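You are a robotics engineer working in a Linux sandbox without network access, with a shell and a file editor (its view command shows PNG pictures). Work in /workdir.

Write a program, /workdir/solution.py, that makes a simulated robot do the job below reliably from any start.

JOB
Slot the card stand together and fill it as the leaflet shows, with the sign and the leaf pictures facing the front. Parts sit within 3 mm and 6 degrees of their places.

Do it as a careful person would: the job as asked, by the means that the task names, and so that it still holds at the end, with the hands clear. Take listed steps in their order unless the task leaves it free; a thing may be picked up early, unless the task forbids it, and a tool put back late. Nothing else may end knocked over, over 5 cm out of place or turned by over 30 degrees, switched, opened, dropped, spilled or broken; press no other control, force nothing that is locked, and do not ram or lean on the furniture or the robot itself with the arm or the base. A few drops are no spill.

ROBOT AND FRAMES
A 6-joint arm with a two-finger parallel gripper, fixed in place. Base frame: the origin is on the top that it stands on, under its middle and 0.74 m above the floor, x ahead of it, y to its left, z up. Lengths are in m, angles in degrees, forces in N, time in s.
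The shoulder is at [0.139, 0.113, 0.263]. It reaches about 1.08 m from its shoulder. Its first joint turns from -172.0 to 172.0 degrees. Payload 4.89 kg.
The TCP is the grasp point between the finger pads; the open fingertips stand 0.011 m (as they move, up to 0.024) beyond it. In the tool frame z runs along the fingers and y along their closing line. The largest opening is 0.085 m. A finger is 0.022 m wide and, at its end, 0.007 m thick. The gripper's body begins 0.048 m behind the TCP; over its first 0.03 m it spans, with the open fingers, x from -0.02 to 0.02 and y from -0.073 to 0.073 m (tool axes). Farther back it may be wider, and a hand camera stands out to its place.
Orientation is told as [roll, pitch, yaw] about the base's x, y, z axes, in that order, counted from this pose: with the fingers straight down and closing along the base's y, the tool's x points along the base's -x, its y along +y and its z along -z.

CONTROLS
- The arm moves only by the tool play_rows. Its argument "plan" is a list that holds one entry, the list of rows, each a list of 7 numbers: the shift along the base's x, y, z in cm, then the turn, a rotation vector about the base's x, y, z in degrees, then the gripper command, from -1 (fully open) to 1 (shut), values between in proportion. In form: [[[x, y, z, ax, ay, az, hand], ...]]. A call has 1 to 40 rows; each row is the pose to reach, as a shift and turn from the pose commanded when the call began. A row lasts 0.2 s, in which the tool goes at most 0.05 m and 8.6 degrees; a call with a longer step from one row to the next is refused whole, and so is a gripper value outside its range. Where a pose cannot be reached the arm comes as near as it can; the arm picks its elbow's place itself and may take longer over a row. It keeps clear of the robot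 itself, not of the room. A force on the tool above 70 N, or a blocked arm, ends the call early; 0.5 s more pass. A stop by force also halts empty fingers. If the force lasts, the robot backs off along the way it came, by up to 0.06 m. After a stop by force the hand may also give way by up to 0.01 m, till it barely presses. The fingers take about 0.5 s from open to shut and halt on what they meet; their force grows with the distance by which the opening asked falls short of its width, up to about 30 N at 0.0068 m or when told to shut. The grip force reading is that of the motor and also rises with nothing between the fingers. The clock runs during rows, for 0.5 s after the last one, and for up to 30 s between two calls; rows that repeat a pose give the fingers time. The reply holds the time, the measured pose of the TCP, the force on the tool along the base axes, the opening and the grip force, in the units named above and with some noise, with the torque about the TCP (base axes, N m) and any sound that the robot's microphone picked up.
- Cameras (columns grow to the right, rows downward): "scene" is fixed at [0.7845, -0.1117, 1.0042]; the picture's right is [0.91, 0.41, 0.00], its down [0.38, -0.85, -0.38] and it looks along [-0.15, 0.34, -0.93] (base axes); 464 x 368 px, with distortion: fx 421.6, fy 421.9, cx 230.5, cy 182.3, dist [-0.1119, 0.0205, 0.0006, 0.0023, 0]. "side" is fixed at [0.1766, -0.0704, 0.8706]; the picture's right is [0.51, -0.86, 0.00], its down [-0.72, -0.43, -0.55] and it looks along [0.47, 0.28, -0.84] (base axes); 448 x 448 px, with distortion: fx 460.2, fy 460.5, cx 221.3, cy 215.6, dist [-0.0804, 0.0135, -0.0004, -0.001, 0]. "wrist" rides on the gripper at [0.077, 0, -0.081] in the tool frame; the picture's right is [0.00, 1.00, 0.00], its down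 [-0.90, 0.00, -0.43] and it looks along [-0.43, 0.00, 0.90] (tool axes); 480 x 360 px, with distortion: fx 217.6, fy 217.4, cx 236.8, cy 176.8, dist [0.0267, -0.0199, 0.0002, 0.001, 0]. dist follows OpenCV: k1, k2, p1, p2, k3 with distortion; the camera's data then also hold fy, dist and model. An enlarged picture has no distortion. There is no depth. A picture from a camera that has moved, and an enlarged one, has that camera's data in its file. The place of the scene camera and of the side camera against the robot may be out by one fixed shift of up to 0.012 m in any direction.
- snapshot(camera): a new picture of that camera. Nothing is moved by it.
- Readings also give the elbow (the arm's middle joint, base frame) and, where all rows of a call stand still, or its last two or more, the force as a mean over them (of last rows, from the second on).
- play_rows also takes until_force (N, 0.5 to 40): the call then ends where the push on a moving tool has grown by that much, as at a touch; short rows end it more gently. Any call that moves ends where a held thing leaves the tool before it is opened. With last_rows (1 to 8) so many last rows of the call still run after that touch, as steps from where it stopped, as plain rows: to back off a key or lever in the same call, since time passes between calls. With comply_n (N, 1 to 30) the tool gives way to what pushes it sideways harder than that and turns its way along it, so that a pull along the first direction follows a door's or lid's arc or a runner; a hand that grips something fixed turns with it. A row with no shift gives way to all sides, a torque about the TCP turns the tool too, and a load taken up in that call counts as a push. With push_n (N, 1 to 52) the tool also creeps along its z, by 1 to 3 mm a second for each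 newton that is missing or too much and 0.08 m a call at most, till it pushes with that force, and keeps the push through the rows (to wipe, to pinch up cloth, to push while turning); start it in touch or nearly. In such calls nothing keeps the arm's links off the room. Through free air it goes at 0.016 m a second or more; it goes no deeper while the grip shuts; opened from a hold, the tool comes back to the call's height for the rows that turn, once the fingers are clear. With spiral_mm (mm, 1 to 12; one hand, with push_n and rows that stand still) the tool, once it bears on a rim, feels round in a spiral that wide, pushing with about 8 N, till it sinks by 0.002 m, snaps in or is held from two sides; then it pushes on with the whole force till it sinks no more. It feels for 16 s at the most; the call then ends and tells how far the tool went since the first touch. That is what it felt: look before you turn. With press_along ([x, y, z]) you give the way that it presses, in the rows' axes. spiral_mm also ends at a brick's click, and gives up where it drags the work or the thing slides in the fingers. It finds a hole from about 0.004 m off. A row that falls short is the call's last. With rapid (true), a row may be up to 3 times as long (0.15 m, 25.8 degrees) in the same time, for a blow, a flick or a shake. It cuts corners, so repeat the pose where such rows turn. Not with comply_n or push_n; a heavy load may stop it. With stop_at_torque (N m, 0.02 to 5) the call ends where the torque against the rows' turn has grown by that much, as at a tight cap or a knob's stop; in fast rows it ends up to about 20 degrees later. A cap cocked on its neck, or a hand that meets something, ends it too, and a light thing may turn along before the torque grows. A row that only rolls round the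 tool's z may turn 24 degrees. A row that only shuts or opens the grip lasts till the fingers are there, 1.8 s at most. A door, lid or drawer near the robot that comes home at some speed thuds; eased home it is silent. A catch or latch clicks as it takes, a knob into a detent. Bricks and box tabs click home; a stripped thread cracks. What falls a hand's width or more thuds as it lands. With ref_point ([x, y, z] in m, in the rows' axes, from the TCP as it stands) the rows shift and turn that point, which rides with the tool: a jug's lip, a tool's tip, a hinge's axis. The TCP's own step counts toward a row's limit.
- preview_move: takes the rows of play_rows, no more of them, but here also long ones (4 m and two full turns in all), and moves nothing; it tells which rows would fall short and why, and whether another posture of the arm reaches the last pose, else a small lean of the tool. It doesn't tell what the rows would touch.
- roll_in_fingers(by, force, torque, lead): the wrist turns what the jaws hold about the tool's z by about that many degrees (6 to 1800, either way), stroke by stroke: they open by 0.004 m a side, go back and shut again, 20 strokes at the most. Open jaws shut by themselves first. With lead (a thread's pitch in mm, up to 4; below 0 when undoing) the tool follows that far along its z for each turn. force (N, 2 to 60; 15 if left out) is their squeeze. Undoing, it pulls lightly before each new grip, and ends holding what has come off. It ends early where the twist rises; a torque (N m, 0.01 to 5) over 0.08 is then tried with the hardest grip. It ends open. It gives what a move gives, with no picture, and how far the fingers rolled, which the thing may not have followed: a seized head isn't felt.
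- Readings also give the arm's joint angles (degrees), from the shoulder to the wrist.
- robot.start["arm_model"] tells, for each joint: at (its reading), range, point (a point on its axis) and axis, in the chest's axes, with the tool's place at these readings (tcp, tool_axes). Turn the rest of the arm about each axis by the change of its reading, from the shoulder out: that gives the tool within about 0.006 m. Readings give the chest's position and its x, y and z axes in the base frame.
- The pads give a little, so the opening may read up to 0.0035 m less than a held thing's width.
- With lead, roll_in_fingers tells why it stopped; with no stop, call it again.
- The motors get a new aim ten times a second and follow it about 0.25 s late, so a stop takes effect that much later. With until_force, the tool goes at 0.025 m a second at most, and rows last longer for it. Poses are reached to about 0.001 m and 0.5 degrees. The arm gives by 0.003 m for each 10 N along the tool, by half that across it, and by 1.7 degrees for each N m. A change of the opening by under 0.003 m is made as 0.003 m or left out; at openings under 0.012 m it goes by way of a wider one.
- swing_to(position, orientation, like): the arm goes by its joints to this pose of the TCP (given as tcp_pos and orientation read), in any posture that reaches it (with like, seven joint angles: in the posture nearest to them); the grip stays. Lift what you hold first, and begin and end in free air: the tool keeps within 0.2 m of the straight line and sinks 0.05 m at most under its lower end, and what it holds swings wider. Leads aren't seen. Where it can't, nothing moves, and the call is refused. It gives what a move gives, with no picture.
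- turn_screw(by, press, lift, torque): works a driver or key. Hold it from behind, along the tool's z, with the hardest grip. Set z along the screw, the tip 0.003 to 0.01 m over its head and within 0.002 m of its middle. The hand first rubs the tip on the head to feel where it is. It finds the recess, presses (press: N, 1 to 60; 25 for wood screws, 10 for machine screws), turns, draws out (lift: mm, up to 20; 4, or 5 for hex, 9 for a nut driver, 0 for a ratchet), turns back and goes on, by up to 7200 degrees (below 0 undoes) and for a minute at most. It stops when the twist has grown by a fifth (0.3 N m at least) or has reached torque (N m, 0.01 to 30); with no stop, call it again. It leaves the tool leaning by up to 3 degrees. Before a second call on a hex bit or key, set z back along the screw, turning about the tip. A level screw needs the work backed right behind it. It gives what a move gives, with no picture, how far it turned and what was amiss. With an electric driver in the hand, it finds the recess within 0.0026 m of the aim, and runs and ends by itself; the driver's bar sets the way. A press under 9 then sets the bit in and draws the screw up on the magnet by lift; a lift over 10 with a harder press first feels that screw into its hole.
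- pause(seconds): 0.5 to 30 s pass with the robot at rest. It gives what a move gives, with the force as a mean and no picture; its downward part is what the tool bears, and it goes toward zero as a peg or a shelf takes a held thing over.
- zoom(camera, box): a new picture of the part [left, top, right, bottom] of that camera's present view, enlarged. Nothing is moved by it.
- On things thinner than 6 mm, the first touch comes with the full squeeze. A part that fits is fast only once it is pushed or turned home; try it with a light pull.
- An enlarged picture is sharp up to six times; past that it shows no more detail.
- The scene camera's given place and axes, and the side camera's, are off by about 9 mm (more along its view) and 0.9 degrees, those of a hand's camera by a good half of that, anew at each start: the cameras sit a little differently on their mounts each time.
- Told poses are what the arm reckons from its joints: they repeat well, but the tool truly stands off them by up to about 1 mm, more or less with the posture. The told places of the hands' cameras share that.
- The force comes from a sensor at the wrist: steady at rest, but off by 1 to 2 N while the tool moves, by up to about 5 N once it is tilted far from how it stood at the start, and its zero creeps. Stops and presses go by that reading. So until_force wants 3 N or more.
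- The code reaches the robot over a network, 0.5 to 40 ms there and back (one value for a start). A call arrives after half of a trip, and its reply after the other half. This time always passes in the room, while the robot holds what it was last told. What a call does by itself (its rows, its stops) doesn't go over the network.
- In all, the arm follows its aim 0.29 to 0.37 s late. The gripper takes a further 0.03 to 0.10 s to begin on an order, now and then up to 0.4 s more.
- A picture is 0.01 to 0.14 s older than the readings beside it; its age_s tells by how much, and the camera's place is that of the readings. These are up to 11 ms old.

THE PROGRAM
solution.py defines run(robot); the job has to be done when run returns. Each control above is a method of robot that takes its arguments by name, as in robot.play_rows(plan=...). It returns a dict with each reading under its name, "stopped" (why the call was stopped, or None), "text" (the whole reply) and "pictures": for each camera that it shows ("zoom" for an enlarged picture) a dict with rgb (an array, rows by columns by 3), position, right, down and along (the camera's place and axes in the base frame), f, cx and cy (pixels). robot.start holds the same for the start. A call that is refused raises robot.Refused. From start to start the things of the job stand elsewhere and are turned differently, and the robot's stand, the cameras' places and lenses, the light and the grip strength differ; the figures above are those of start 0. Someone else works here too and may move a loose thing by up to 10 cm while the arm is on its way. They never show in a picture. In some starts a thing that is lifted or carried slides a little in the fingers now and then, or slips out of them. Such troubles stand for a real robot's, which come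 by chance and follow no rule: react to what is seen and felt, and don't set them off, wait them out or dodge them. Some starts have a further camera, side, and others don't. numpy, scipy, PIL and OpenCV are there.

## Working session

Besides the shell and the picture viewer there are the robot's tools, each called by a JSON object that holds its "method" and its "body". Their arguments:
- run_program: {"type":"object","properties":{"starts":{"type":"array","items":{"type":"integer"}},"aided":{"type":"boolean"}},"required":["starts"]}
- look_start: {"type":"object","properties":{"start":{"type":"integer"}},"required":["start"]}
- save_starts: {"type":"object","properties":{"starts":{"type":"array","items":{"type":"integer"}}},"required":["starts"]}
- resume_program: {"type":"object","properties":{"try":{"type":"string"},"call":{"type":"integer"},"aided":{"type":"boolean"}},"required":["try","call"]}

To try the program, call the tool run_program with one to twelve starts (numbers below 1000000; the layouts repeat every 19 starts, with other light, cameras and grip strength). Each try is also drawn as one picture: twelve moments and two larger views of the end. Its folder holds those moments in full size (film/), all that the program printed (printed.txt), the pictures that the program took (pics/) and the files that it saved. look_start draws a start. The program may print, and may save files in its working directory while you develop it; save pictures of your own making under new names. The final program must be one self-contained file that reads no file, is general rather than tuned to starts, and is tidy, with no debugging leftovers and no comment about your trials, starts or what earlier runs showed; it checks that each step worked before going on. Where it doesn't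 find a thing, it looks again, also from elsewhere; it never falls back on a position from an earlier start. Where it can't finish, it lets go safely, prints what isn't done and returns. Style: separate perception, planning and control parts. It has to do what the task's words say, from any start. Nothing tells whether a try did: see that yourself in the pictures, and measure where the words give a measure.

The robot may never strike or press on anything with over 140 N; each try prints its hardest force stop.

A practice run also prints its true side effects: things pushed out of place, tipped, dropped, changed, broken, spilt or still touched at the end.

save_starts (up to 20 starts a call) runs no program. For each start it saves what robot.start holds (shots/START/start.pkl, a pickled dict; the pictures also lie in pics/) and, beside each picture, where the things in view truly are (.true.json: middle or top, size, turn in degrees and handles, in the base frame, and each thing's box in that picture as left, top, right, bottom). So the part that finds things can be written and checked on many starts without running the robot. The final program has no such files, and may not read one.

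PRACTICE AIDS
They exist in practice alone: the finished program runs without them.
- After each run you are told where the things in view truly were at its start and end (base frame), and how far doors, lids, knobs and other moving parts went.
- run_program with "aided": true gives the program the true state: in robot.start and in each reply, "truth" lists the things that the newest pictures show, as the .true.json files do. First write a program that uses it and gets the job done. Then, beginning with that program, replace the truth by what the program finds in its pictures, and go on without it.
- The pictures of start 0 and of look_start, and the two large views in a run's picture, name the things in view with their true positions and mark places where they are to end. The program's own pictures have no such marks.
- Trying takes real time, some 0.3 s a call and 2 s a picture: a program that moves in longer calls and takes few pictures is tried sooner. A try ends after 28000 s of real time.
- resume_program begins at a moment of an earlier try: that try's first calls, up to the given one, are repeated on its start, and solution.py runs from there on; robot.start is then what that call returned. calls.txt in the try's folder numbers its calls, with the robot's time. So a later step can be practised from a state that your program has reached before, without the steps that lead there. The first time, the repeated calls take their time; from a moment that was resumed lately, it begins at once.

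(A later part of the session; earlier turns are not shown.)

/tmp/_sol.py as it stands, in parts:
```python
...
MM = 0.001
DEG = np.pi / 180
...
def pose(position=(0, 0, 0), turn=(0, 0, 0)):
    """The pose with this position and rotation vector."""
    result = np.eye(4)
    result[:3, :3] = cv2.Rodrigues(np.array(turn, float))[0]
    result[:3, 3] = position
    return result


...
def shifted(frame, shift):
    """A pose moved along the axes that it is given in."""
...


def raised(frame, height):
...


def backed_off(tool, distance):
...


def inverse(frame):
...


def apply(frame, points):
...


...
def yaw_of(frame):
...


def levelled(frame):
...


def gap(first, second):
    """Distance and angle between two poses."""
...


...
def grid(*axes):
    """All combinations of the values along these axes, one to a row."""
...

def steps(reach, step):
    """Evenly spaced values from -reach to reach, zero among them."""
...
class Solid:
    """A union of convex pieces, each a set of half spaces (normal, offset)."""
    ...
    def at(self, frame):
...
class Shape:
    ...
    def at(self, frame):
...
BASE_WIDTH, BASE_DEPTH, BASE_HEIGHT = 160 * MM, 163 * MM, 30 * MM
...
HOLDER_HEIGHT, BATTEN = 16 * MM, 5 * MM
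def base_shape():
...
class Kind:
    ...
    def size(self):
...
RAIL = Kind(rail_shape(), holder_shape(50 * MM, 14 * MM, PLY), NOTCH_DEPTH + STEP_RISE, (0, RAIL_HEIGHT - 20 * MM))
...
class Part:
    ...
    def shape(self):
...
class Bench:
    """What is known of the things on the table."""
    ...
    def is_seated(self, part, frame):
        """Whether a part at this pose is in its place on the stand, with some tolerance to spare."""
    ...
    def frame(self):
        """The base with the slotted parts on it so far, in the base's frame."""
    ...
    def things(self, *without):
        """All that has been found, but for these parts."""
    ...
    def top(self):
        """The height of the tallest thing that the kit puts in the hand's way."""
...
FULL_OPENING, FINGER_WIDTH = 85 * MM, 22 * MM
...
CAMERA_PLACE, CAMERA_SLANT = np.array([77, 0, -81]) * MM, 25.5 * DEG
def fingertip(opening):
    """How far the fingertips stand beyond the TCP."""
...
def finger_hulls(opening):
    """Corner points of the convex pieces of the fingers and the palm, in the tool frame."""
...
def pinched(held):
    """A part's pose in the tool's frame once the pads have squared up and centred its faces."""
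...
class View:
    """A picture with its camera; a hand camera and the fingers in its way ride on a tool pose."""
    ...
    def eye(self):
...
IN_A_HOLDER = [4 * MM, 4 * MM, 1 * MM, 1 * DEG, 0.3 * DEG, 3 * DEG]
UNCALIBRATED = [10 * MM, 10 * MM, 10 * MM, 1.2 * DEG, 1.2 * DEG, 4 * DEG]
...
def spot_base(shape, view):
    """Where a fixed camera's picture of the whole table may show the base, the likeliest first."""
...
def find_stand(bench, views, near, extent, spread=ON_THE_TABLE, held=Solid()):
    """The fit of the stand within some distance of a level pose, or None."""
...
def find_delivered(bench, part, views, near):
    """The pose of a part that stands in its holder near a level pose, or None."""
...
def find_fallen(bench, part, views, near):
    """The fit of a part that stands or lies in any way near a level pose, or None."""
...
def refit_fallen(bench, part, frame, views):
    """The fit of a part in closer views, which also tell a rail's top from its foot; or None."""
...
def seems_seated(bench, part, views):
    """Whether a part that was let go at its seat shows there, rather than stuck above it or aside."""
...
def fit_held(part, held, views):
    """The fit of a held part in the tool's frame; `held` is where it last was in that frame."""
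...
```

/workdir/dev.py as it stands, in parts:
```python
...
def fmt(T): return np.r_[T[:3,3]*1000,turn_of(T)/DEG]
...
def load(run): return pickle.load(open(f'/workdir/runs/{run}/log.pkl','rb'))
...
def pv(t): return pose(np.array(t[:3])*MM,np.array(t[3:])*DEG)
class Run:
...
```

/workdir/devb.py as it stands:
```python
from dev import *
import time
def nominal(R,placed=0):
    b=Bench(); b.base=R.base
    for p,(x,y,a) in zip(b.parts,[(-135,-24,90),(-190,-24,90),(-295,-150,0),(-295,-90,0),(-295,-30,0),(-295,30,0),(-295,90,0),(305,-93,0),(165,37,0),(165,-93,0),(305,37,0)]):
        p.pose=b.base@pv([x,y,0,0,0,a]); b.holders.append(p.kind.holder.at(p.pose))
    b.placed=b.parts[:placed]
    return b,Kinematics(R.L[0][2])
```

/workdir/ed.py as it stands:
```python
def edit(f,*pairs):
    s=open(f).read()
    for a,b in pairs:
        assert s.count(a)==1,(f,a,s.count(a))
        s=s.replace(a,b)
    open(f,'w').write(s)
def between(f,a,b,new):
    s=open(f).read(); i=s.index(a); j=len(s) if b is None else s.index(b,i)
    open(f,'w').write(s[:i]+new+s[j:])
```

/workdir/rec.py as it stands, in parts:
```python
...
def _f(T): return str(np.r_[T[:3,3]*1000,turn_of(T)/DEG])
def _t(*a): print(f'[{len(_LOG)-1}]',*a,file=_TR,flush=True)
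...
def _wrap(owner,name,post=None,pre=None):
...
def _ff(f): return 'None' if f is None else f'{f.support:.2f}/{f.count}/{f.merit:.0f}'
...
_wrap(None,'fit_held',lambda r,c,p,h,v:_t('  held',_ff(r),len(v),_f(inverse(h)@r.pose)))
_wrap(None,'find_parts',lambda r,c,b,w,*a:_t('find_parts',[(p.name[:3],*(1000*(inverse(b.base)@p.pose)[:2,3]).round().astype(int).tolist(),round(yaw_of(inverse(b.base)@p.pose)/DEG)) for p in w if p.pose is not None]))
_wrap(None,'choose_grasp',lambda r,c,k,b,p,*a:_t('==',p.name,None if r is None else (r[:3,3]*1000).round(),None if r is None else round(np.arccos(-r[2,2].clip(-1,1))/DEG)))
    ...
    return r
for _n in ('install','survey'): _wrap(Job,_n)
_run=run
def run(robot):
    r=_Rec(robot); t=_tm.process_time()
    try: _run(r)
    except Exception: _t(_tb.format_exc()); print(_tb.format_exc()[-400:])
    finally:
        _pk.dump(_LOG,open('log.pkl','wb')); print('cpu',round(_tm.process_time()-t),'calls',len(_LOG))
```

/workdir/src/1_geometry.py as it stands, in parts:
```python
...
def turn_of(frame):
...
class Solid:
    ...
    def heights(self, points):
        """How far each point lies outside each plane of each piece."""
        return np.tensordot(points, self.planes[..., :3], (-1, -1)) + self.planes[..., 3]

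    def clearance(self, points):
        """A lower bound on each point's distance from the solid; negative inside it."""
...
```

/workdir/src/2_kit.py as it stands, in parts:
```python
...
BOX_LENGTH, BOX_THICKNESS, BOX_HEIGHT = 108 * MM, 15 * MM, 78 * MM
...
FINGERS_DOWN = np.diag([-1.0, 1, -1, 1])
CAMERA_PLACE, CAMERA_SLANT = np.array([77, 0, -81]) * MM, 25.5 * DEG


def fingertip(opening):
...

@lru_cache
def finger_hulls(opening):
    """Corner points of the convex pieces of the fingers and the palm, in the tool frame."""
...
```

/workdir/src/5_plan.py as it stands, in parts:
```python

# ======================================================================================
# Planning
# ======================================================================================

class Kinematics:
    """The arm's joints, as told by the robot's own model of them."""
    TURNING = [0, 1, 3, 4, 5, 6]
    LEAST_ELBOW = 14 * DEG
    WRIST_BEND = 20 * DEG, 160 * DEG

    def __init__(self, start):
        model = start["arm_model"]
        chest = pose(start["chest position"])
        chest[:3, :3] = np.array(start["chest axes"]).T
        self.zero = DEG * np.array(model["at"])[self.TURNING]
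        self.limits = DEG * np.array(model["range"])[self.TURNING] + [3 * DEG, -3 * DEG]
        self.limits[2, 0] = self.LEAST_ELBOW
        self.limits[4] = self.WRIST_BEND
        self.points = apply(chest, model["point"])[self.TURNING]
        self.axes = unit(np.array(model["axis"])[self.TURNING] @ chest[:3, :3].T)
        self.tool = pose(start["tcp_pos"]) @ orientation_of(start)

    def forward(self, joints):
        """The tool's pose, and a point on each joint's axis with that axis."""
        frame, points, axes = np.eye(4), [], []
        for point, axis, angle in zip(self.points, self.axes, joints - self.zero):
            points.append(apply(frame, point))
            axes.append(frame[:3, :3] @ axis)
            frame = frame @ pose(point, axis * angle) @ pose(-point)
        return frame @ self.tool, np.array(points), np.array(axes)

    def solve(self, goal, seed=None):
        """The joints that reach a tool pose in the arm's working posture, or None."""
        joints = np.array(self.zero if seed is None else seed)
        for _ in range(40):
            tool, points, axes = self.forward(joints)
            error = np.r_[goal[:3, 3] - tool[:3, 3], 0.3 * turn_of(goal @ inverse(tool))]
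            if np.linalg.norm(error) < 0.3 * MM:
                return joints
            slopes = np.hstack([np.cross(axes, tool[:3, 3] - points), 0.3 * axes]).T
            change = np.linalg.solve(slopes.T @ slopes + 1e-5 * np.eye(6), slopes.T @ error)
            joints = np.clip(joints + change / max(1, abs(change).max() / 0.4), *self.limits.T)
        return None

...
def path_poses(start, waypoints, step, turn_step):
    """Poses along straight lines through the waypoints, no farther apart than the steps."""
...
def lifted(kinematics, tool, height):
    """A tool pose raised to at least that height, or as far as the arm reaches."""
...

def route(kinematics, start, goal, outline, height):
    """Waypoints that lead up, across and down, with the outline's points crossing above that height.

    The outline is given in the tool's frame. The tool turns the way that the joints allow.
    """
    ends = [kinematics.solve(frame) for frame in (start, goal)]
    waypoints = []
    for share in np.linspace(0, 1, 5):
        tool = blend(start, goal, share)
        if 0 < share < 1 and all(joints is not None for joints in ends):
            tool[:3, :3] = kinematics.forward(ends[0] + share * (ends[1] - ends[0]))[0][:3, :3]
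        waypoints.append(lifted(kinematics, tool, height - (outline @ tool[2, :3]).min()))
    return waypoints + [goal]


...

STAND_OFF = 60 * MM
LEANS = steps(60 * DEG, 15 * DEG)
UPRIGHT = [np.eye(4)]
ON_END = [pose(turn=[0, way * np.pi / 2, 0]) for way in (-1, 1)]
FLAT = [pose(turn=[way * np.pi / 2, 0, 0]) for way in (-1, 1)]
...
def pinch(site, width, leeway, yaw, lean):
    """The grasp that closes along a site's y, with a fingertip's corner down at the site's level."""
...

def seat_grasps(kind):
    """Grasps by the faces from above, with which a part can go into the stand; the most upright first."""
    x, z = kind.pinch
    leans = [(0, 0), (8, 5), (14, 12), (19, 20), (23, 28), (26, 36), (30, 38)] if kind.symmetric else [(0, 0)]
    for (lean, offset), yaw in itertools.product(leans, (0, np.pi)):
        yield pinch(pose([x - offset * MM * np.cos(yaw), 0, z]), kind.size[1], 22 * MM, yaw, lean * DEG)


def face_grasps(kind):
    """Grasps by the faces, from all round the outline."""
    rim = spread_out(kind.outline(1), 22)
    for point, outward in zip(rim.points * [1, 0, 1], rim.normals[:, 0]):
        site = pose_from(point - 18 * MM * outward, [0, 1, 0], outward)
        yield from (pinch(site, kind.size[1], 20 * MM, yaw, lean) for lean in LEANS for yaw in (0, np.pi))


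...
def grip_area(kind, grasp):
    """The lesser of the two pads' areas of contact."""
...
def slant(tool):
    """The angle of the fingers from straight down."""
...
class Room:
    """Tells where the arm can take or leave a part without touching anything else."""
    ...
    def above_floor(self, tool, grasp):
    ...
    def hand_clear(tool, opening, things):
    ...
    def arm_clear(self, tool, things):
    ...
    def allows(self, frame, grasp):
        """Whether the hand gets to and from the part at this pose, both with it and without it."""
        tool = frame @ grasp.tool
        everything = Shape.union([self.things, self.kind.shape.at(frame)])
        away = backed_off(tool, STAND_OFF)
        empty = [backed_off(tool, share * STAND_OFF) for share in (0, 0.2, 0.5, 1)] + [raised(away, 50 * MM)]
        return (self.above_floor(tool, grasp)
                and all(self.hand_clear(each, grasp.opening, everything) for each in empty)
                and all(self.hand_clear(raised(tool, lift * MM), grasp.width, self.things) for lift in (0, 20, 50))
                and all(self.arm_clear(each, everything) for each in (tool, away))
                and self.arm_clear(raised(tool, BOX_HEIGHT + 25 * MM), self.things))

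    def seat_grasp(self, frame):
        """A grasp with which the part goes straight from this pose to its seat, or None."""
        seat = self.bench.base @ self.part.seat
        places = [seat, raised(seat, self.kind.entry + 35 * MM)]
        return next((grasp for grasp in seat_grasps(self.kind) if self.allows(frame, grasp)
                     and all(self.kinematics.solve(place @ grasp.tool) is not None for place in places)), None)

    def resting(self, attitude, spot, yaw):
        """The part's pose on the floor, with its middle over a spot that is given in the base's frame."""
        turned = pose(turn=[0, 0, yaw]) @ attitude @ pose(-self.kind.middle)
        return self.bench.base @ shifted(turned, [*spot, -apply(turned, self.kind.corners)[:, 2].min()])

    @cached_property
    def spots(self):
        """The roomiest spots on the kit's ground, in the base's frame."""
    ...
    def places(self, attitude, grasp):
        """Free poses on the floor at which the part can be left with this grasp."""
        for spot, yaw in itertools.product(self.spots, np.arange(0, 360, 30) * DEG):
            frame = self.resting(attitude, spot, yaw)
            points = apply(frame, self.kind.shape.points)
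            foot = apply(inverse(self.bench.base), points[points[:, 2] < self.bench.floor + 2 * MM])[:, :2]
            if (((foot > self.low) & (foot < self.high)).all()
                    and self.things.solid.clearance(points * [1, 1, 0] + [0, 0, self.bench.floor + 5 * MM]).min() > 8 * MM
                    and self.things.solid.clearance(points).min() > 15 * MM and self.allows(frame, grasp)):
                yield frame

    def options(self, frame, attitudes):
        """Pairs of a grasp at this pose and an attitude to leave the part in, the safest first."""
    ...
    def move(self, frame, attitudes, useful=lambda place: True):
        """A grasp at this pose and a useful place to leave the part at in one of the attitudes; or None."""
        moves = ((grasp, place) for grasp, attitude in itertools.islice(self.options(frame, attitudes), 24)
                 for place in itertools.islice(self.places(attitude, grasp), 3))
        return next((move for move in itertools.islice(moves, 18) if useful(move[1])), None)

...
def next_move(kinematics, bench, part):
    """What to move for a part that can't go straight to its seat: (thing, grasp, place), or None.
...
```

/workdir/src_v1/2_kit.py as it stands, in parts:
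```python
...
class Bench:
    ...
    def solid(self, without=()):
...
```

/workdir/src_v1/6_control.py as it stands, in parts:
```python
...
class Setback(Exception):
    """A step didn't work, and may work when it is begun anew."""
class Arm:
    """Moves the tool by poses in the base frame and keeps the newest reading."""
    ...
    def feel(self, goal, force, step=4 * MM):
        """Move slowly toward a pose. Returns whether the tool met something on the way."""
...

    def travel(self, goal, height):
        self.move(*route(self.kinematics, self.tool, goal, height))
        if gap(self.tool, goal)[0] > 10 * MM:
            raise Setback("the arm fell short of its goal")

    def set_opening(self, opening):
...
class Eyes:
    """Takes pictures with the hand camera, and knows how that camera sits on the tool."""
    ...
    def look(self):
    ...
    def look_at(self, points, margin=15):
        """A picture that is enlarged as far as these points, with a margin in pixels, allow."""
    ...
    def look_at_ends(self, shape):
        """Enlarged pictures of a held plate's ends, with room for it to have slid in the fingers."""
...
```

```bash
cd /workdir; python - <<'E'
from ed import *
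between('src/5_plan.py',"def seat_grasps(","def face_grasps(",'''def seat_grasps(kind):
    """Grasps by the faces from above, with which a part can go into the stand; the squarest first."""
    x, z = kind.pinch
    choices = grid(np.array([0, 8, 14, 19, 23, 26, 30]) * DEG, steps(36 * MM, 12 * MM), [0, np.pi])
    for lean, offset, yaw in sorted(choices.tolist(), key=lambda row: row[0] / (8 * DEG) + abs(row[1]) / (14 * MM)):
        grasp = pinch(pose([x + offset, 0, z]), kind.size[1], 22 * MM, yaw, lean)
        if grip_area(kind, grasp) > 200 * MM ** 2:
            yield grasp


''')
between('src/5_plan.py',"    def seat_grasp(","    def resting(",'''    def seat_grasp(self, frame):
        """A grasp with which the part goes straight from this pose to its seat, or None."""
        return next((grasp for grasp in seat_grasps(self.kind)
                     if self.allows(frame, grasp) and self.seats(grasp.tool)), None)

    def seats(self, grip):
        """Whether the hand, at this pose in the part's frame, can put the part in its seat and let go."""
        tool = self.bench.base @ self.part.seat @ grip
        return (self.hand_clear(tool, self.kind.size[1] + RELEASE, self.things)
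                and all(self.arm_clear(raised(tool, lift), self.things) for lift in (0, self.kind.entry + HOVER)))

''')
edit('src/5_plan.py',("STAND_OFF = 60 * MM\n","STAND_OFF, HOVER, RELEASE = 60 * MM, 35 * MM, 10 * MM\n"))

edit('src/6_control.py',('''    def travel(self, goal, height):
        self.move(*route(self.kinematics, self.tool, goal, height))
        if gap(self.tool, goal)[0] > 10 * MM:
            raise Setback("the arm fell short of its goal")
''','''    def travel(self, goal, height, load=np.zeros((0, 3))):
        """Go to a pose, crossing with the hand and the points of its load above a height."""
        outline = np.vstack([finger_hulls(self.opening).reshape(-1, 3), 1.3 * CAMERA_PLACE * [1, 0, 0.6], load])
        self.move(*route(self.kinematics, self.tool, goal, outline, height))

    def expect(self, goal):
        distance, angle = gap(self.tool, goal)
        if distance > 4 * MM or angle > 3 * DEG:
            raise Setback("the arm fell short of its goal")
'''))
open('src/7_job.py','w').write('''

# ======================================================================================
# Control: the job
# ======================================================================================

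class Impasse(Exception):
    """The job can't go on."""


class Job:
    ATTEMPTS, MOVES = 10, 6
    CALIBRATION_VIEWS = [(0.27, 0, 0), (0.27, 0, 25), (0.27, 90, 25), (0.24, 90, -10), (0.27, 45, 20)]
    SIDES = [[(yaw, lean) for yaw in (75, 60, 45, 30) for lean in (10, 22, 32)],
             [(yaw, lean) for yaw in (5, -20) for lean in (10, 22, 32)],
             [(40, -14), (40, -4), (115, 10), (-50, 15), (40, 42)]]
    LOOKOUTS = [(-0.24, -0.02), (0.24, -0.02), (0, -0.05), (-0.25, 0.15), (0.25, 0.15), (-0.25, -0.2), (0.25, -0.2)]
    PUSHES = [(0, 10), (0, 16), (2 * MM, 10), (-2 * MM, 10)]

    def __init__(self, robot):
        self.robot = robot
        self.arm = Arm(robot)
        self.eyes = Eyes(robot, self.arm)
        self.bench = Bench()
        self.home = self.arm.tool
        self.load = None  # the part in the fingers
        self.grasp = None  # how it was taken
        self.held = None  # its pose in the tool's frame
        self.refusals = 0  # how often it didn't go in since it was taken

    def load_points(self):
        return np.zeros((0, 3)) if self.load is None else apply(self.held, self.load.kind.corners)

    def load_solid(self):
        return Solid() if self.load is None else self.load.shape.solid.at(self.arm.tool @ self.held)

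    def go(self, goal):
        self.arm.travel(goal, self.bench.top() + HOVER, self.load_points())

    def viewpoints(self, target, choices):
        return viewpoints(self.arm.kinematics, target, yaw_of(self.bench.base), choices)

    def room(self, part):
        return Room(self.arm.kinematics, self.bench, part)

    # Finding things

    def likely_spots(self):
        """Places to look for the base: those that the fixed cameras suggest, then all in reach."""
        for camera in ("scene", "side"):
            if camera in self.robot.start["pictures"]:
                picture = self.robot.snapshot(camera=camera)["pictures"][camera]
                yield from (spot[:3, 3] for spot in spot_base(self.bench.base_shape, View(picture)))
        for radius, heading in grid([0.72, 0.47], steps(60 * DEG, 20 * DEG)):
            yield np.array([radius * np.cos(heading), radius * np.sin(heading), 10 * MM])

    def find_base(self):
        for spot in self.likely_spots():
            heading = np.arctan2(spot[1], spot[0])
            for tool in viewpoints(self.arm.kinematics, spot, heading, [(0.36, 0, 10), (0.36, 0, 25)])[:1]:
                self.arm.travel(tool, 0.32)
                fit = find_stand(self.bench, [self.eyes.look()], pose(spot), 0.15, UNCALIBRATED)
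                if fit:
                    self.bench.base = levelled(fit.pose)
                    return
        raise Setback("the base wasn't found")

    def calibrate(self):
        """Find how the hand camera sits by looking at the base from several sides."""
        bench, sightings, views = self.bench, [], []
        for tool in self.viewpoints(apply(bench.base, [0, 0, BASE_HEIGHT]), self.CALIBRATION_VIEWS):
            self.go(tool)
            view = self.eyes.look_at(apply(bench.base, bench.base_shape.points), margin=22)
            fit = find_stand(bench, [view], bench.base, 0.04, UNCALIBRATED)
            if not fit:
                raise Setback("the base wasn't where it had been")
            sightings.append(fit.pose)
            views.append(view)
        if len(views) < 3:
            raise Setback("the base is out of reach")
        camera, fit = calibrate(bench.base_shape, views, sightings)
        if fit.support < 0.9:
            raise Setback("the views of the base don't agree")
        self.eyes.camera, bench.base = camera, fit.pose

    def look_around(self, points, distance):
        """Views of these points from up to three sides, with the fingers kept above the kit."""
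        target, views = (points.min(0) + points.max(0)) / 2, []
        distance = max(distance, self.bench.top() + 0.15 - target[2]) + 0.06 * (self.load is not None)
        for side in self.SIDES:
            for tool in self.viewpoints(target, [(distance, yaw, lean) for yaw, lean in side])[:1]:
                self.go(tool)
                views.append(self.eyes.look_at(points, margin=8))
        return views

    def look_over(self, place):
        return self.look_around(apply(place, grid([-0.14, 0.14], [-0.13, 0.13], [0.04])), 0.36)

    def look_closely(self, part, frame):
        return self.look_around(apply(frame, part.kind.corners), 0.25)

    def lookouts(self, hints=()):
        """Level poses to search around, with views of each: under the hinted positions, then all round."""
        base = self.bench.base
        places = [shifted(base, [*(hint - base[:3, 3])[:2], 0]) for hint in hints]
        for place in places + [base @ pose([x, y, 0]) for x, y in self.LOOKOUTS]:
            views = self.look_over(place)
            if len(views) > 1:
                yield place, views

    def survey(self):
        self.find_base()
        self.calibrate()
        bench = self.bench
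        for place, views in self.lookouts():
            for part in bench.parts:
                if part.pose is None:
                    part.pose = find_delivered(bench, part, views, place)
                    if part.pose is not None:
                        bench.holders.append(part.kind.holder.at(levelled(part.pose)))
            if all(part.pose is not None for part in bench.parts):
                return

    def lose(self, part, *positions):
        """Forget where a part is, and note where to look for it first."""
        part.hints = [*positions, apply(part.pose, part.kind.middle)]
        part.pose = None

    def search(self, part):
        for place, views in self.lookouts(part.hints):
            fit = find_fallen(self.bench, part, views, place)
            fit = fit and refit_fallen(self.bench, part, fit.pose, self.look_closely(part, fit.pose))
            if fit:
                part.pose, part.hints = fit.pose, []
                return
        raise Impasse(f"the {part.name} wasn't found")

    def sight_stand(self):
        """Measure the stand from where the hand is; if it has been moved, look around for it."""
        bench = self.bench
        view = self.eyes.look_at(apply(bench.base, bench.frame().points), margin=8)
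        fit = find_stand(bench, [view], bench.base, 0, held=self.load_solid())
        if fit:
            bench.base = levelled(fit.pose)
            return
        fit = find_stand(bench, self.look_over(bench.base), bench.base, 0.16)
        if fit:
            bench.base = levelled(fit.pose)
        raise Setback("the stand wasn't where it had been")

    # Taking and leaving parts

    def holds(self):
        return self.load is not None and -4 * MM < self.arm.width - self.grasp.width < 2.5 * MM

    def pick(self, part, grasp):
        arm = self.arm
        arm.opening = grasp.opening
        self.go(backed_off(part.pose @ grasp.tool, STAND_OFF))
        views = [self.eyes.look_at(apply(part.pose, part.kind.corners))]
        fit = fit_resting(part.shape, part.pose, views, IN_A_HOLDER, self.bench.things(part).solid)
        if fit.support < 0.55:
            self.lose(part)
            raise Setback(f"the {part.name} wasn't where it had been")
        part.pose = fit.pose
        goal = part.pose @ grasp.tool
        arm.move(backed_off(goal, 45 * MM))
        if arm.feel(goal, 8, step=5 * MM) and gap(arm.tool, goal)[0] > 3 * MM:
            arm.move(backed_off(goal, STAND_OFF))
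            self.lose(part)
            raise Setback(f"the fingers met something at the {part.name}")
        arm.move(goal)
        arm.set_opening(0)
        held = inverse(arm.tool) @ part.pose
        self.load, self.grasp, self.held, self.refusals = part, grasp, pinched(held) if grasp.by_faces else held, 0
        if not self.holds():
            raise Setback(f"the fingers missed the {part.name}")
        arm.move(raised(arm.tool, HOLDER_HEIGHT + 8 * MM), step=8 * MM)

    def let_go(self):
        arm = self.arm
        arm.set_opening(min(arm.width + RELEASE, FULL_OPENING))
        self.load = None
        arm.move(backed_off(arm.tool, STAND_OFF / 2), raised(backed_off(arm.tool, STAND_OFF / 2), STAND_OFF / 2))

    def measure_load(self):
        views = self.eyes.look_at_ends(self.load.shape.at(self.arm.tool @ self.held))
        fit = fit_held(self.load, self.held, views)
        if fit.support > 0.6:
            self.held = fit.pose

    def set_down(self, place):
        """Leave the load on the floor at this pose."""
        arm, part = self.arm, self.load
        self.go(raised(place @ inverse(self.held), HOVER))
        self.measure_load()
        goal = place @ inverse(self.held)
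        arm.move(raised(goal, HOVER))
        if not arm.feel(raised(goal, 4 * MM), 4, step=5 * MM):
            arm.feel(raised(goal, -12 * MM), 4, step=1 * MM)
        part.pose = place
        self.let_go()
        fit = refit_fallen(self.bench, part, place, self.look_closely(part, place))
        if fit is None:
            self.lose(part)
            raise Setback(f"the {part.name} didn't stay as it was set down")
        part.pose = fit.pose

    def put_aside(self):
        """Set the load down on a free spot, upright if that can be done."""
        room, grasp = self.room(self.load), replace(self.grasp, tool=inverse(self.held))
        places = (place for attitude in UPRIGHT + FLAT + ON_END for place in room.places(attitude, grasp))
        place = next(places, None)
        if place is None:
            raise Impasse(f"there is no room to set the {self.load.name} down")
        self.set_down(place)

    def fetch(self, part):
        """Take a part so that it can go to its seat, standing it up first if need be."""
        for _ in range(self.MOVES):
            for lost in self.bench.parts:
                if lost.pose is None and (lost is part or lost.hints):
                    self.search(lost)
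            if self.bench.is_seated(part, part.pose):
                return
            grasp = self.room(part).seat_grasp(part.pose)
            if grasp:
                self.pick(part, grasp)
                return
            move = next_move(self.arm.kinematics, self.bench, part)
            if move is None:
                raise Impasse(f"the hand can't get at the {part.name}")
            thing, grasp, place = move
            self.pick(thing, grasp)
            self.set_down(place)
        raise Setback(f"the {part.name} isn't upright yet")

    # Putting parts on the stand

    def seat_tool(self):
        """The tool's pose at which the load is in its seat."""
        return self.bench.base @ self.load.seat @ inverse(self.held)

    def carry(self):
        """Bring the load over its seat, and measure it and the stand from the same spot."""
        arm = self.arm
        hover = self.load.kind.entry + HOVER
        drop = -(self.load_points() @ self.seat_tool()[2, :3]).min()
        self.go(lifted(arm.kinematics, raised(self.seat_tool(), hover), self.bench.top() + HOVER + drop))
        if arm.tool[2, 3] > self.seat_tool()[2, 3] + hover + 20 * MM:
            self.sight_stand()
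            arm.move(raised(self.seat_tool(), hover))
        self.measure_load()
        self.sight_stand()

    def insert(self):
        """Lower the load until it bears. Where that is too high, push harder, then a little aside."""
        arm, part, goal = self.arm, self.load, self.seat_tool()
        self.refusals += 1
        for above in (12, 7, 4, 2.5):
            if arm.feel(raised(goal, part.kind.entry + above * MM), 8, step=5 * MM):
                break
        for aside, force in self.PUSHES:
            target = shifted(goal, aside * (self.bench.base @ part.seat)[:3, 0])
            if aside:
                arm.feel(raised(target, arm.tool[2, 3] - goal[2, 3] + 3 * MM), 8)
            if not self.holds():
                raise Setback(f"the {part.name} slipped out")
            bears = arm.feel(raised(target, -16 * MM), force, step=3 * MM)
            if bears and arm.tool[2, 3] < goal[2, 3] + 2 * MM:
                return
        arm.move(raised(arm.tool, part.kind.entry), step=8 * MM)
        raise Setback(f"the {part.name} didn't go in")

    def confirm(self, part):
        """See whether a part that has been let go is in its seat; in doubt, look from other sides."""
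        seat = part.pose = self.bench.base @ part.seat
        if not (seems_seated(self.bench, part, [self.eyes.look_at(apply(seat, part.kind.corners))])
                or seems_seated(self.bench, part, self.look_closely(part, seat))):
            self.lose(part)
            raise Setback(f"the {part.name} isn't in its place")

    def tidy_hand(self, part):
        """After a setback, keep hold only of this part, and only in a grip that may yet seat it."""
        if self.load is not None and not self.holds():
            self.lose(self.load, self.arm.tool[:3, 3])
            self.let_go()
        if self.load is not None and not (self.load is part and self.grasp.by_faces and self.refusals < 2
                                          and slant(inverse(self.held)) < 45 * DEG):
            self.put_aside()

    def install(self, part):
        self.tidy_hand(part)
        if self.load is None:
            self.fetch(part)
        if self.load is part:
            self.carry()
            self.insert()
            self.let_go()
            self.confirm(part)
        self.bench.placed.append(part)

    def persist(self, step, *arguments):
        """Do a step, and begin it anew after each setback."""
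        for _ in range(self.ATTEMPTS):
            try:
                return step(*arguments)
            except (Setback, self.robot.Refused) as setback:
                print(f"Setback: {setback}")
        raise Impasse("there were too many setbacks")

    def run(self):
        self.persist(self.survey)
        for part in self.bench.parts:
            self.persist(self.install, part)
        self.go(self.home)


def run(robot):
    try:
        Job(robot).run()
    except Impasse as impasse:
        print("Not done:", impasse)
''')
between('rec.py',"_wrap(None,'find_parts'","for _n in ('install'",'''def _rel(b,T): return 'None' if T is None else _f(inverse(b.base)@T)
def _att(k,T): return f'c={apply(T,k.middle)*1000} up={T[2,:3]} yaw={yaw_of(T)/DEG:.0f}'
_wrap(None,'find_delivered',lambda r,c,b,p,*a:r is not None and _t('delivered',p.name,_rel(b,r)))
for _n in ('find_fallen','refit_fallen'): _wrap(None,_n,(lambda n:lambda r,c,b,p,*a:(_t('  ',n,p.name,_ff(r),'' if r is None else _att(p.kind,r.pose),f'{_tm.process_time()-c:.0f}s')))(_n),lambda b,p,*a:(_dump(b,p,a),_tm.process_time())[1])
_DUMP=[]
def _dump(b,p,a):
    _DUMP.append(dict(i=len(_LOG)-1,base=b.base,poses=[q.pose for q in b.parts],placed=len(b.placed),holders=[(h.edges,h.solid.planes) for h in b.holders],part=b.parts.index(p),arg=[x for x in a if isinstance(x,np.ndarray)]))
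_wrap(None,'next_move',lambda r,c,k,b,p:_t('  MOVE',None if r is None else (r[0].name,'faces' if r[1].by_faces else 'edges',round(r[1].width*1000),'slants',round(slant(r[0].pose@r[1].tool)/DEG),round(slant(r[2]@r[1].tool)/DEG),'area',round(grip_area(r[0].kind,r[1])*1e6),_att(r[0].kind,inverse(b.base)@r[2])),f'{_tm.process_time()-c:.0f}s'),lambda k,b,p:(_dump(b,p,()),_tm.process_time())[1])
_wrap(Job,'pick',lambda r,c,j,p,g:_t('  picked w',j.arm.width,_f(inverse(c)@p.pose)),lambda j,p,g:(_t('==',p.name,(g.tool[:3,3]*1000).round(),round(slant(g.tool)/DEG)),p.pose)[1])
_wrap(Job,'insert',lambda r,c,j:_t('  insert',len(_LOG)-c,_f(inverse(j.bench.base@j.load.seat)@j.arm.tool@j.held),j.arm.reading['force']),lambda j:len(_LOG))
_wrap(None,'seems_seated',lambda r,c,b,p,v:_t('  seated',r,len(v)))
_wrap(Job,'let_go',None,lambda j:_t('  let go',j.arm.width,'' if j.load is None else _att(j.load.kind,j.arm.tool@j.held),j.arm.reading['force']))
_fs=fit_resting
def fit_resting(*a,**k):
    import sys
    r=_fs(*a,**k); n=sys._getframe(1).f_code.co_name
    if n not in('<listcomp>','fit_all'): _t('    fit',n,_ff(r),_f(inverse(a[1])@r.pose) if n=='seems_seated' else '')
    return r
''')
edit('rec.py',("_pk.dump(_LOG,open('log.pkl','wb'));","_pk.dump(_LOG,open('log.pkl','wb')); _pk.dump(_DUMP,open('dump.pkl','wb'));"))
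E
./build.sh rec.py
python - <<'E'
from devb import *
for run in ('013_start20','013_start24','013_start25','011_start16','013_start21'):
    R=Run(run); b,K=nominal(R); t=time.time(); out=[]
    for p in b.parts:
        g=Room(K,b,p).seat_grasp(p.pose); out.append(None if g is None else (round(slant(g.tool)/DEG),round(1000*apply(g.tool,[0,0,fingertip(g.width)])[0]))); b.placed.append(p)
    print(out,round(time.time()-t,1))
R=Run('013_start20')
for k,T in ((3,pv([-30,-130,3,90,0,0])),(1,pv([-60,-130,3,90,0,0])),(7,pv([0,-110,7.5,90,0,0])),(8,pv([0,-130,54,0,90,0]))):
    b,K=nominal(R,k); p=b.parts[k]; p.pose=b.base@T
    for n in range(3):
        t=time.time(); g=Room(K,b,p).seat_grasp(p.pose)
        if g: print('  ready'); break
        r=next_move(K,b,p)
        print(p.name,None if r is None else (r[0].name,r[1].by_faces,round(r[1].width*1000),round(slant(r[0].pose@r[1].tool)/DEG),round(slant(r[2]@r[1].tool)/DEG),round(grip_area(r[0].kind,r[1])*1e6),fmt(inverse(b.base)@r[2]),r[1].tool[:3,3]*1000),round(time.time()-t,1))
        if r is None: break
        r[0].pose=r[2]
E
```

```text
1958 solution.py
[(0, 10), (0, 10), (0, 0), (0, 0), (0, 0), (0, 0), (0, 0), (26, 0), (0, -24), (0, 0), (30, -12)] 2.7
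[(0, 10), (0, 10), (0, 0), (0, 0), (0, 0), (0, 0), (0, 0), (8, 0), (0, 24), (0, 0), (14, 0)] 0.7
[(0, 10), (0, 10), (0, 0), (0, 0), (0, 0), (0, 0), (0, 0), (8, 0), (0, 24), (0, 0), (14, 0)] 0.7
[(0, 10), (0, 10), (0, 0), (0, 0), (0, 0), (0, 0), (0, 0), (26, 0), None, (0, 0), (30, -12)] 3.6
[(0, 10), (0, 10), (0, 0), (0, 0), (0, 0), (0, 0), (0, 0), (26, 0), None, (0, 0), (30, -24)] 4.1
plain rail 1 ('plain rail 1', np.False_, 60, 15, 75, 47, array([ -84.02, -143.5 ,   68.  ,  110.4 ,   29.58, -110.4 ]), array([-7.1 , 18.65, 30.  ])) 56.1
  ready
left stepped side ('left stepped side', np.False_, 63, 15, 75, 47, array([-110. , -158.5,    0. ,    0. ,    0. ,  180. ]), array([33.68, 18.05, 73.84])) 1.1
  ready
red card box ('red card box', np.False_, 78, 30, 60, 198, array([ -71.  , -158.5 ,   54.  , -127.28,    0.  ,  127.28]), array([-4.52, 10.48, 39.  ])) 20.7
red card box ('red card box', np.True_, 15, 30, 60, 331, array([-170. ,   96.5,    0. ,    0. ,    0. ,    0. ]), array([-9.25,  0.  , 81.45])) 21.1
  ready
yellow card box ('yellow card box', np.True_, 15, 0, 0, 351, array([-149. , -158.5,   54. ,   -0. ,   90. ,   -0. ]), array([-59.86,   0.  ,  44.36])) 3.2
yellow card box ('yellow card box', np.True_, 15, 45, 45, 292, array([-110. , -158.5,    0. ,    0. ,    0. ,    0. ]), array([-5.46,  0.  , 84.65])) 1.9
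  ready
```

```bash
cd /workdir; python - <<'E'
from ed import *
edit('src/5_plan.py',
('''        joints = np.array(self.zero if seed is None else seed)
        for _ in range(40):
            tool, points, axes = self.forward(joints)
            error = np.r_[goal[:3, 3] - tool[:3, 3], 0.3 * turn_of(goal @ inverse(tool))]
            if np.linalg.norm(error) < 0.3 * MM:
                return joints
''','''        joints = self.zero
        for _ in range(20):
            tool, points, axes = self.forward(joints)
            error = np.concatenate([goal[:3, 3] - tool[:3, 3], 0.3 * turn_of(goal @ inverse(tool))])
            if np.linalg.norm(error) < 0.3 * MM:
                return joints
'''),("def solve(self, goal, seed=None):","def solve(self, goal):"),("abs(change).max() / 0.4)","abs(change).max() / 0.5)"),
("def route(kinematics, start, goal, outline, height):",'''def hand_outline(opening, load):
    """The outermost points of the hand and of its load, in the tool's frame."""
    return np.vstack([finger_hulls(opening).reshape(-1, 3), CAMERA_CORNER, load])


def route(kinematics, start, goal, outline, height):'''),
('''        return (self.above_floor(tool, grasp)
                and all(self.hand_clear(each, grasp.opening, everything) for each in empty)
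                and all(self.hand_clear(raised(tool, lift * MM), grasp.width, self.things) for lift in (0, 20, 50))
                and all(self.arm_clear(each, everything) for each in (tool, away))
                and self.arm_clear(raised(tool, BOX_HEIGHT + 25 * MM), self.things))
''','''        return (self.above_floor(tool, grasp)
                and all(self.hand_clear(each, grasp.opening, everything) for each in empty)
                and all(self.hand_clear(raised(tool, lift * MM), grasp.width, self.things) for lift in (0, 20, 50))
                and all(self.arm_clear(each, everything) for each in (tool, away, raised(tool, HOVER))))

    def passes(self, frame, place, grasp):
        """Whether the part, and the hand that has it, get across from above one pose to above another."""
        held = inverse(grasp.tool)
        outline = hand_outline(grasp.width, apply(held, self.kind.corners))
        start, goal = (raised(each @ grasp.tool, HOVER) for each in (frame, place))
        waypoints = route(self.kinematics, start, goal, outline, self.bench.top() + HOVER)
        return all(self.things.solid.clearance(apply(tool @ held, self.kind.shape.points[::3])).min() > 8 * MM
                   and self.hand_clear(tool, grasp.width, self.things)
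                   for tool in path_poses(waypoints[0], waypoints[1:-1], 15 * MM, 10 * DEG))
'''),
('''        return next((grasp for grasp in seat_grasps(self.kind)
                     if self.allows(frame, grasp) and self.seats(grasp.tool)), None)
''','''        above = raised(self.bench.base @ self.part.seat, self.kind.entry)
        return next((grasp for grasp in seat_grasps(self.kind) if self.allows(frame, grasp)
                     and self.seats(grasp.tool) and self.passes(frame, above, grasp)), None)
'''),
('''                 for place in itertools.islice(self.places(attitude, grasp), 3))''',
'''                 for place in itertools.islice(self.places(attitude, grasp), 3) if self.passes(frame, place, grasp))'''),
('''            frame = self.resting(attitude, spot, yaw)
            points = apply(frame, self.kind.shape.points)
            foot = apply(inverse(self.bench.base), points[points[:, 2] < self.bench.floor + 2 * MM])[:, :2]
            if (((foot > self.low) & (foot < self.high)).all()
                    and self.things.solid.clearance(points * [1, 1, 0] + [0, 0, self.bench.floor + 5 * MM]).min() > 8 * MM
                    and self.things.solid.clearance(points).min() > 15 * MM and self.allows(frame, grasp)):
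                yield frame
''','''            frame = self.resting(attitude, spot, yaw)
            points = apply(frame, self.kind.shape.points[::3])
            shadow = points * [1, 1, 0] + [0, 0, self.bench.floor + 5 * MM]
            flat = apply(inverse(self.bench.base), shadow)[:, :2]
            if (((flat > self.low) & (flat < self.high)).all()
                    and self.things.solid.clearance(np.vstack([points, shadow])).min() > 12 * MM
                    and self.allows(frame, grasp)):
                yield frame
'''),
('''def seat_grasps(kind):''','''@lru_cache
def seat_grasps(kind):'''),
('''    for lean, offset, yaw in sorted(choices.tolist(), key=lambda row: row[0] / (8 * DEG) + abs(row[1]) / (14 * MM)):
        grasp = pinch(pose([x + offset, 0, z]), kind.size[1], 22 * MM, yaw, lean)
        if grip_area(kind, grasp) > 200 * MM ** 2:
            yield grasp
''','''    choices = choices[np.argsort(abs(choices) @ [1 / (8 * DEG), 1 / (14 * MM), 0.01])]
    grasps = (pinch(pose([x + offset, 0, z]), kind.size[1], 22 * MM, yaw, lean) for lean, offset, yaw in choices)
    return [grasp for grasp in grasps if grip_area(kind, grasp) > 200 * MM ** 2]
'''))
edit('src/6_control.py',('''        outline = np.vstack([finger_hulls(self.opening).reshape(-1, 3), 1.3 * CAMERA_PLACE * [1, 0, 0.6], load])
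        self.move(*route(self.kinematics, self.tool, goal, outline, height))''','''        self.move(*route(self.kinematics, self.tool, goal, hand_outline(self.opening, load), height))'''))
edit('src/2_kit.py',("np.array([77, 0, -81]) * MM, 25.5 * DEG\n","np.array([77, 0, -81]) * MM, 25.5 * DEG\nCAMERA_CORNER = np.array([105, 0, -75]) * MM\n"))
edit('src/1_geometry.py',('''        return np.tensordot(points, self.planes[..., :3], (-1, -1)) + self.planes[..., 3]
''','''        planes = self.planes.transpose(1, 0, 2)
        return np.tensordot(planes[..., :3], points, (-1, -1)).T + planes[..., 3].T
''' if 0 else '''        return np.tensordot(points, self.planes[..., :3], (-1, -1)) + self.planes[..., 3]
'''))
E
cat > t30.py <<'E'
from devb import *
for run in ('013_start20','013_start24','013_start25','011_start16','013_start21'):
    R=Run(run); b,K=nominal(R); t=time.time(); out=[]
    for p in b.parts:
        g=Room(K,b,p).seat_grasp(p.pose); out.append(None if g is None else (round(slant(g.tool)/DEG),round(1000*apply(g.tool,[0,0,fingertip(g.width)])[0]),int(g.tool[0,0]>0))); b.placed.append(p)
    print(out,round(time.time()-t,1))
R=Run('013_start20')
for k,T in ((3,pv([-30,-130,3,90,0,0])),(1,pv([-60,-130,3,90,0,0])),(7,pv([0,-110,7.5,90,0,0]))):
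    b,K=nominal(R,k); p=b.parts[k]; p.pose=b.base@T
    for n in range(3):
        t=time.time(); g=Room(K,b,p).seat_grasp(p.pose)
        if g: print('  ready'); break
        r=next_move(K,b,p)
        print(p.name,None if r is None else (r[0].name,r[1].by_faces,round(r[1].width*1000),round(slant(r[0].pose@r[1].tool)/DEG),round(slant(r[2]@r[1].tool)/DEG),round(grip_area(r[0].kind,r[1])*1e6),fmt(inverse(b.base)@r[2]),r[1].tool[:3,3]*1000),round(time.time()-t,1))
        if r is None: break
        r[0].pose=r[2]
E
python -m cProfile -o /tmp/prof t30.py; python -c "
import pstats; pstats.Stats('/tmp/prof').sort_stats('cumtime').print_stats('_sol',16)" | cut -c1-130 | tail -20
```

```text
[(0, 10, 0), (0, 10, 0), (0, 0, 0), (0, 0, 0), (0, 0, 0), (0, 0, 0), (0, 0, 0), (23, 0, 0), (0, -24, 1), (0, 0, 0), (30, -12, 0)] 4.2
[(0, 10, 0), (0, 10, 0), (0, 0, 0), (0, 0, 0), (0, 0, 0), (0, 0, 0), (0, 0, 0), (8, 0, 0), (0, 24, 0), (0, 0, 0), (14, 0, 0)] 1.4
[(0, 10, 0), (0, 10, 0), (0, 0, 0), (0, 0, 0), (0, 0, 0), (0, 0, 0), (0, 0, 0), (8, 0, 0), (0, 24, 0), (0, 0, 0), (14, 0, 0)] 1.3
[(0, 10, 0), (0, 10, 0), (0, 0, 0), (0, 0, 0), (0, 0, 0), (0, 0, 0), (0, 0, 0), (26, 0, 0), (8, 36, 0), (0, 0, 0), (30, -12, 0)] 3.2
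[(0, 10, 0), (0, 10, 0), (0, 0, 0), (0, 0, 0), (0, 0, 0), (0, 0, 0), (0, 0, 0), (26, 0, 0), (8, 36, 0), (0, 0, 0), (30, -12, 0)] 3.3
plain rail 1 ('plain rail 1', np.False_, 60, 15, 75, 47, array([ -84.02, -143.5 ,   68.  ,  110.4 ,   29.58, -110.4 ]), array([-7.1 , 18.65, 30.  ])) 44.1
  ready
left stepped side ('left stepped side', np.False_, 63, 15, 75, 47, array([-110. , -158.5,    0. ,    0. ,    0. ,  180. ]), array([33.68, 18.05, 73.84])) 1.3
  ready
red card box ('red card box', np.False_, 78, 30, 60, 198, array([ -71.  , -158.5 ,   54.  , -127.28,    0.  ,  127.28]), array([-4.52, 10.48, 39.  ])) 19.1
red card box ('red card box', np.True_, 15, 30, 60, 331, array([-170. ,   96.5,    0. ,    0. ,    0. ,    0. ]), array([-9.25,  0.  , 81.45])) 22.2
  ready

   ncalls  tottime  percall  cumtime  percall filename:lineno(function)
      103    0.002    0.000   91.578    0.889 /tmp/_sol.py:1399(seat_grasp)
      165    0.063    0.000   91.388    0.554 /tmp/_sol.py:1402(<genexpr>)
        4    0.000    0.000   85.677   21.419 /tmp/_sol.py:1469(next_move)
        4    0.000    0.000   85.670   21.418 /tmp/_sol.py:1464(progress)
      9/6    0.000    0.000   85.669   14.278 /tmp/_sol.py:1454(move)
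    15/10    0.000    0.000   83.343    8.334 /tmp/_sol.py:1458(<genexpr>)
        7    0.000    0.000   83.284   11.898 /tmp/_sol.py:1460(stand_up)
     4898    0.127    0.000   73.211    0.015 /tmp/_sol.py:1378(allows)
    10156    0.137    0.000   58.717    0.006 /tmp/_sol.py:1369(arm_clear)
    11060    3.785    0.000   56.911    0.005 /tmp/_sol.py:1177(solve)
    12868    0.024    0.000   42.880    0.003 /tmp/_sol.py:1387(<genexpr>)
    39685    3.038    0.000   30.804    0.001 /tmp/_sol.py:1362(hand_clear)
   127412    7.794    0.000   29.614    0.000 /tmp/_sol.py:1168(forward)
    91107    0.185    0.000   22.915    0.000 /tmp/_sol.py:142(clearance)
  1633756    4.951    0.000   19.983    0.000 /tmp/_sol.py:28(pose)
    27205    0.060    0.000   17.856    0.001 /tmp/_sol.py:1385(<genexpr>)
```

```bash
cd /workdir; wc -l src/*.py rec.py; grep -n "^def \|^class " src/5_plan.py | head -40; cat > t31.py <<'E'
from devb import *
R=Run('013_start20'); b,K=nominal(R,3); p=b.parts[3]; r=Room(K,b,p)
print([(s*1000).round() for s in r.spots],r.low,r.high)
g=seat_grasps(RAIL)[0]; above=raised(b.base@p.seat,p.kind.entry)
for s in r.spots[:4]:
  for yaw in (0,30,150,180):
    f=r.resting(np.eye(4),s,yaw*DEG)
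    print(s*1000,yaw,[(int(r.allows(f,g)),int(r.seats(g.tool)),int(r.passes(f,above,g))) for g in seat_grasps(RAIL)[:2]],[None if (j:=K.solve(f@g.tool)) is None else round(j[5]/DEG) for g in seat_grasps(RAIL)[:2]])
E
python t31.py
```

```text
   22 src/0_head.py
  215 src/1_geometry.py
  254 src/2_kit.py
  276 src/3_view.py
  377 src/4_search.py
  340 src/5_plan.py
  105 src/6_control.py
  323 src/7_job.py
   62 rec.py
 1974 total
6:class Kinematics:
65:def orientation_of(reading):
70:def hand_pose(position, yaw, lean=0.0):
75:def viewpoint(target, distance, yaw, lean=0.0, above_axis=0.0):
83:def path_poses(start, waypoints, step, turn_step):
94:def viewpoints(kinematics, target, heading, choices, above_axis=9 * DEG):
101:def lifted(kinematics, tool, height):
107:def hand_outline(opening, load):
112:def route(kinematics, start, goal, outline, height):
139:class Grasp:
149:def pinch(site, width, leeway, yaw, lean):
156:def seat_grasps(kind):
165:def face_grasps(kind):
173:def edge_grasps(kind, frame):
191:def grip_area(kind, grasp):
200:def slant(tool):
205:class Room:
325:def next_move(kinematics, bench, part):
[array([-110., -158.]), array([-170., -158.]), array([  -5., -158.]), array([ -65., -158.]), array([  55., -158.]), array([-155.,   96.]), array([ 235., -158.]), array([ 100., -158.]), array([-215., -129.]), array([235., -24.])] [-0.34 -0.18] [0.36 0.12]
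[-110.  -158.5] 0 [(1, 1, 1), (0, 0, 0)] [-5, None]
[-110.  -158.5] 30 [(1, 1, 1), (1, 0, 0)] [-35, 145]
[-110.  -158.5] 150 [(1, 1, 1), (1, 0, 1)] [-155, 25]
[-110.  -158.5] 180 [(0, 1, 1), (1, 0, 1)] [None, -5]
[-170.  -158.5] 0 [(1, 1, 1), (0, 0, 0)] [-6, None]
[-170.  -158.5] 30 [(1, 1, 1), (1, 0, 0)] [-36, 144]
[-170.  -158.5] 150 [(1, 1, 1), (1, 0, 1)] [-156, 24]
[-170.  -158.5] 180 [(0, 1, 1), (1, 0, 1)] [None, -6]
[  -5.  -158.5] 0 [(1, 1, 1), (0, 0, 0)] [-5, None]
[  -5.  -158.5] 30 [(1, 1, 1), (1, 0, 0)] [-35, 145]
[  -5.  -158.5] 150 [(1, 1, 1), (1, 0, 1)] [-155, 25]
[  -5.  -158.5] 180 [(0, 1, 1), (1, 0, 1)] [None, -5]
[ -65.  -158.5] 0 [(1, 1, 1), (0, 0, 0)] [-5, None]
[ -65.  -158.5] 30 [(1, 1, 1), (1, 0, 0)] [-35, 145]
[ -65.  -158.5] 150 [(1, 1, 1), (1, 0, 1)] [-155, 25]
[ -65.  -158.5] 180 [(0, 1, 1), (1, 0, 1)] [None, -5]
```

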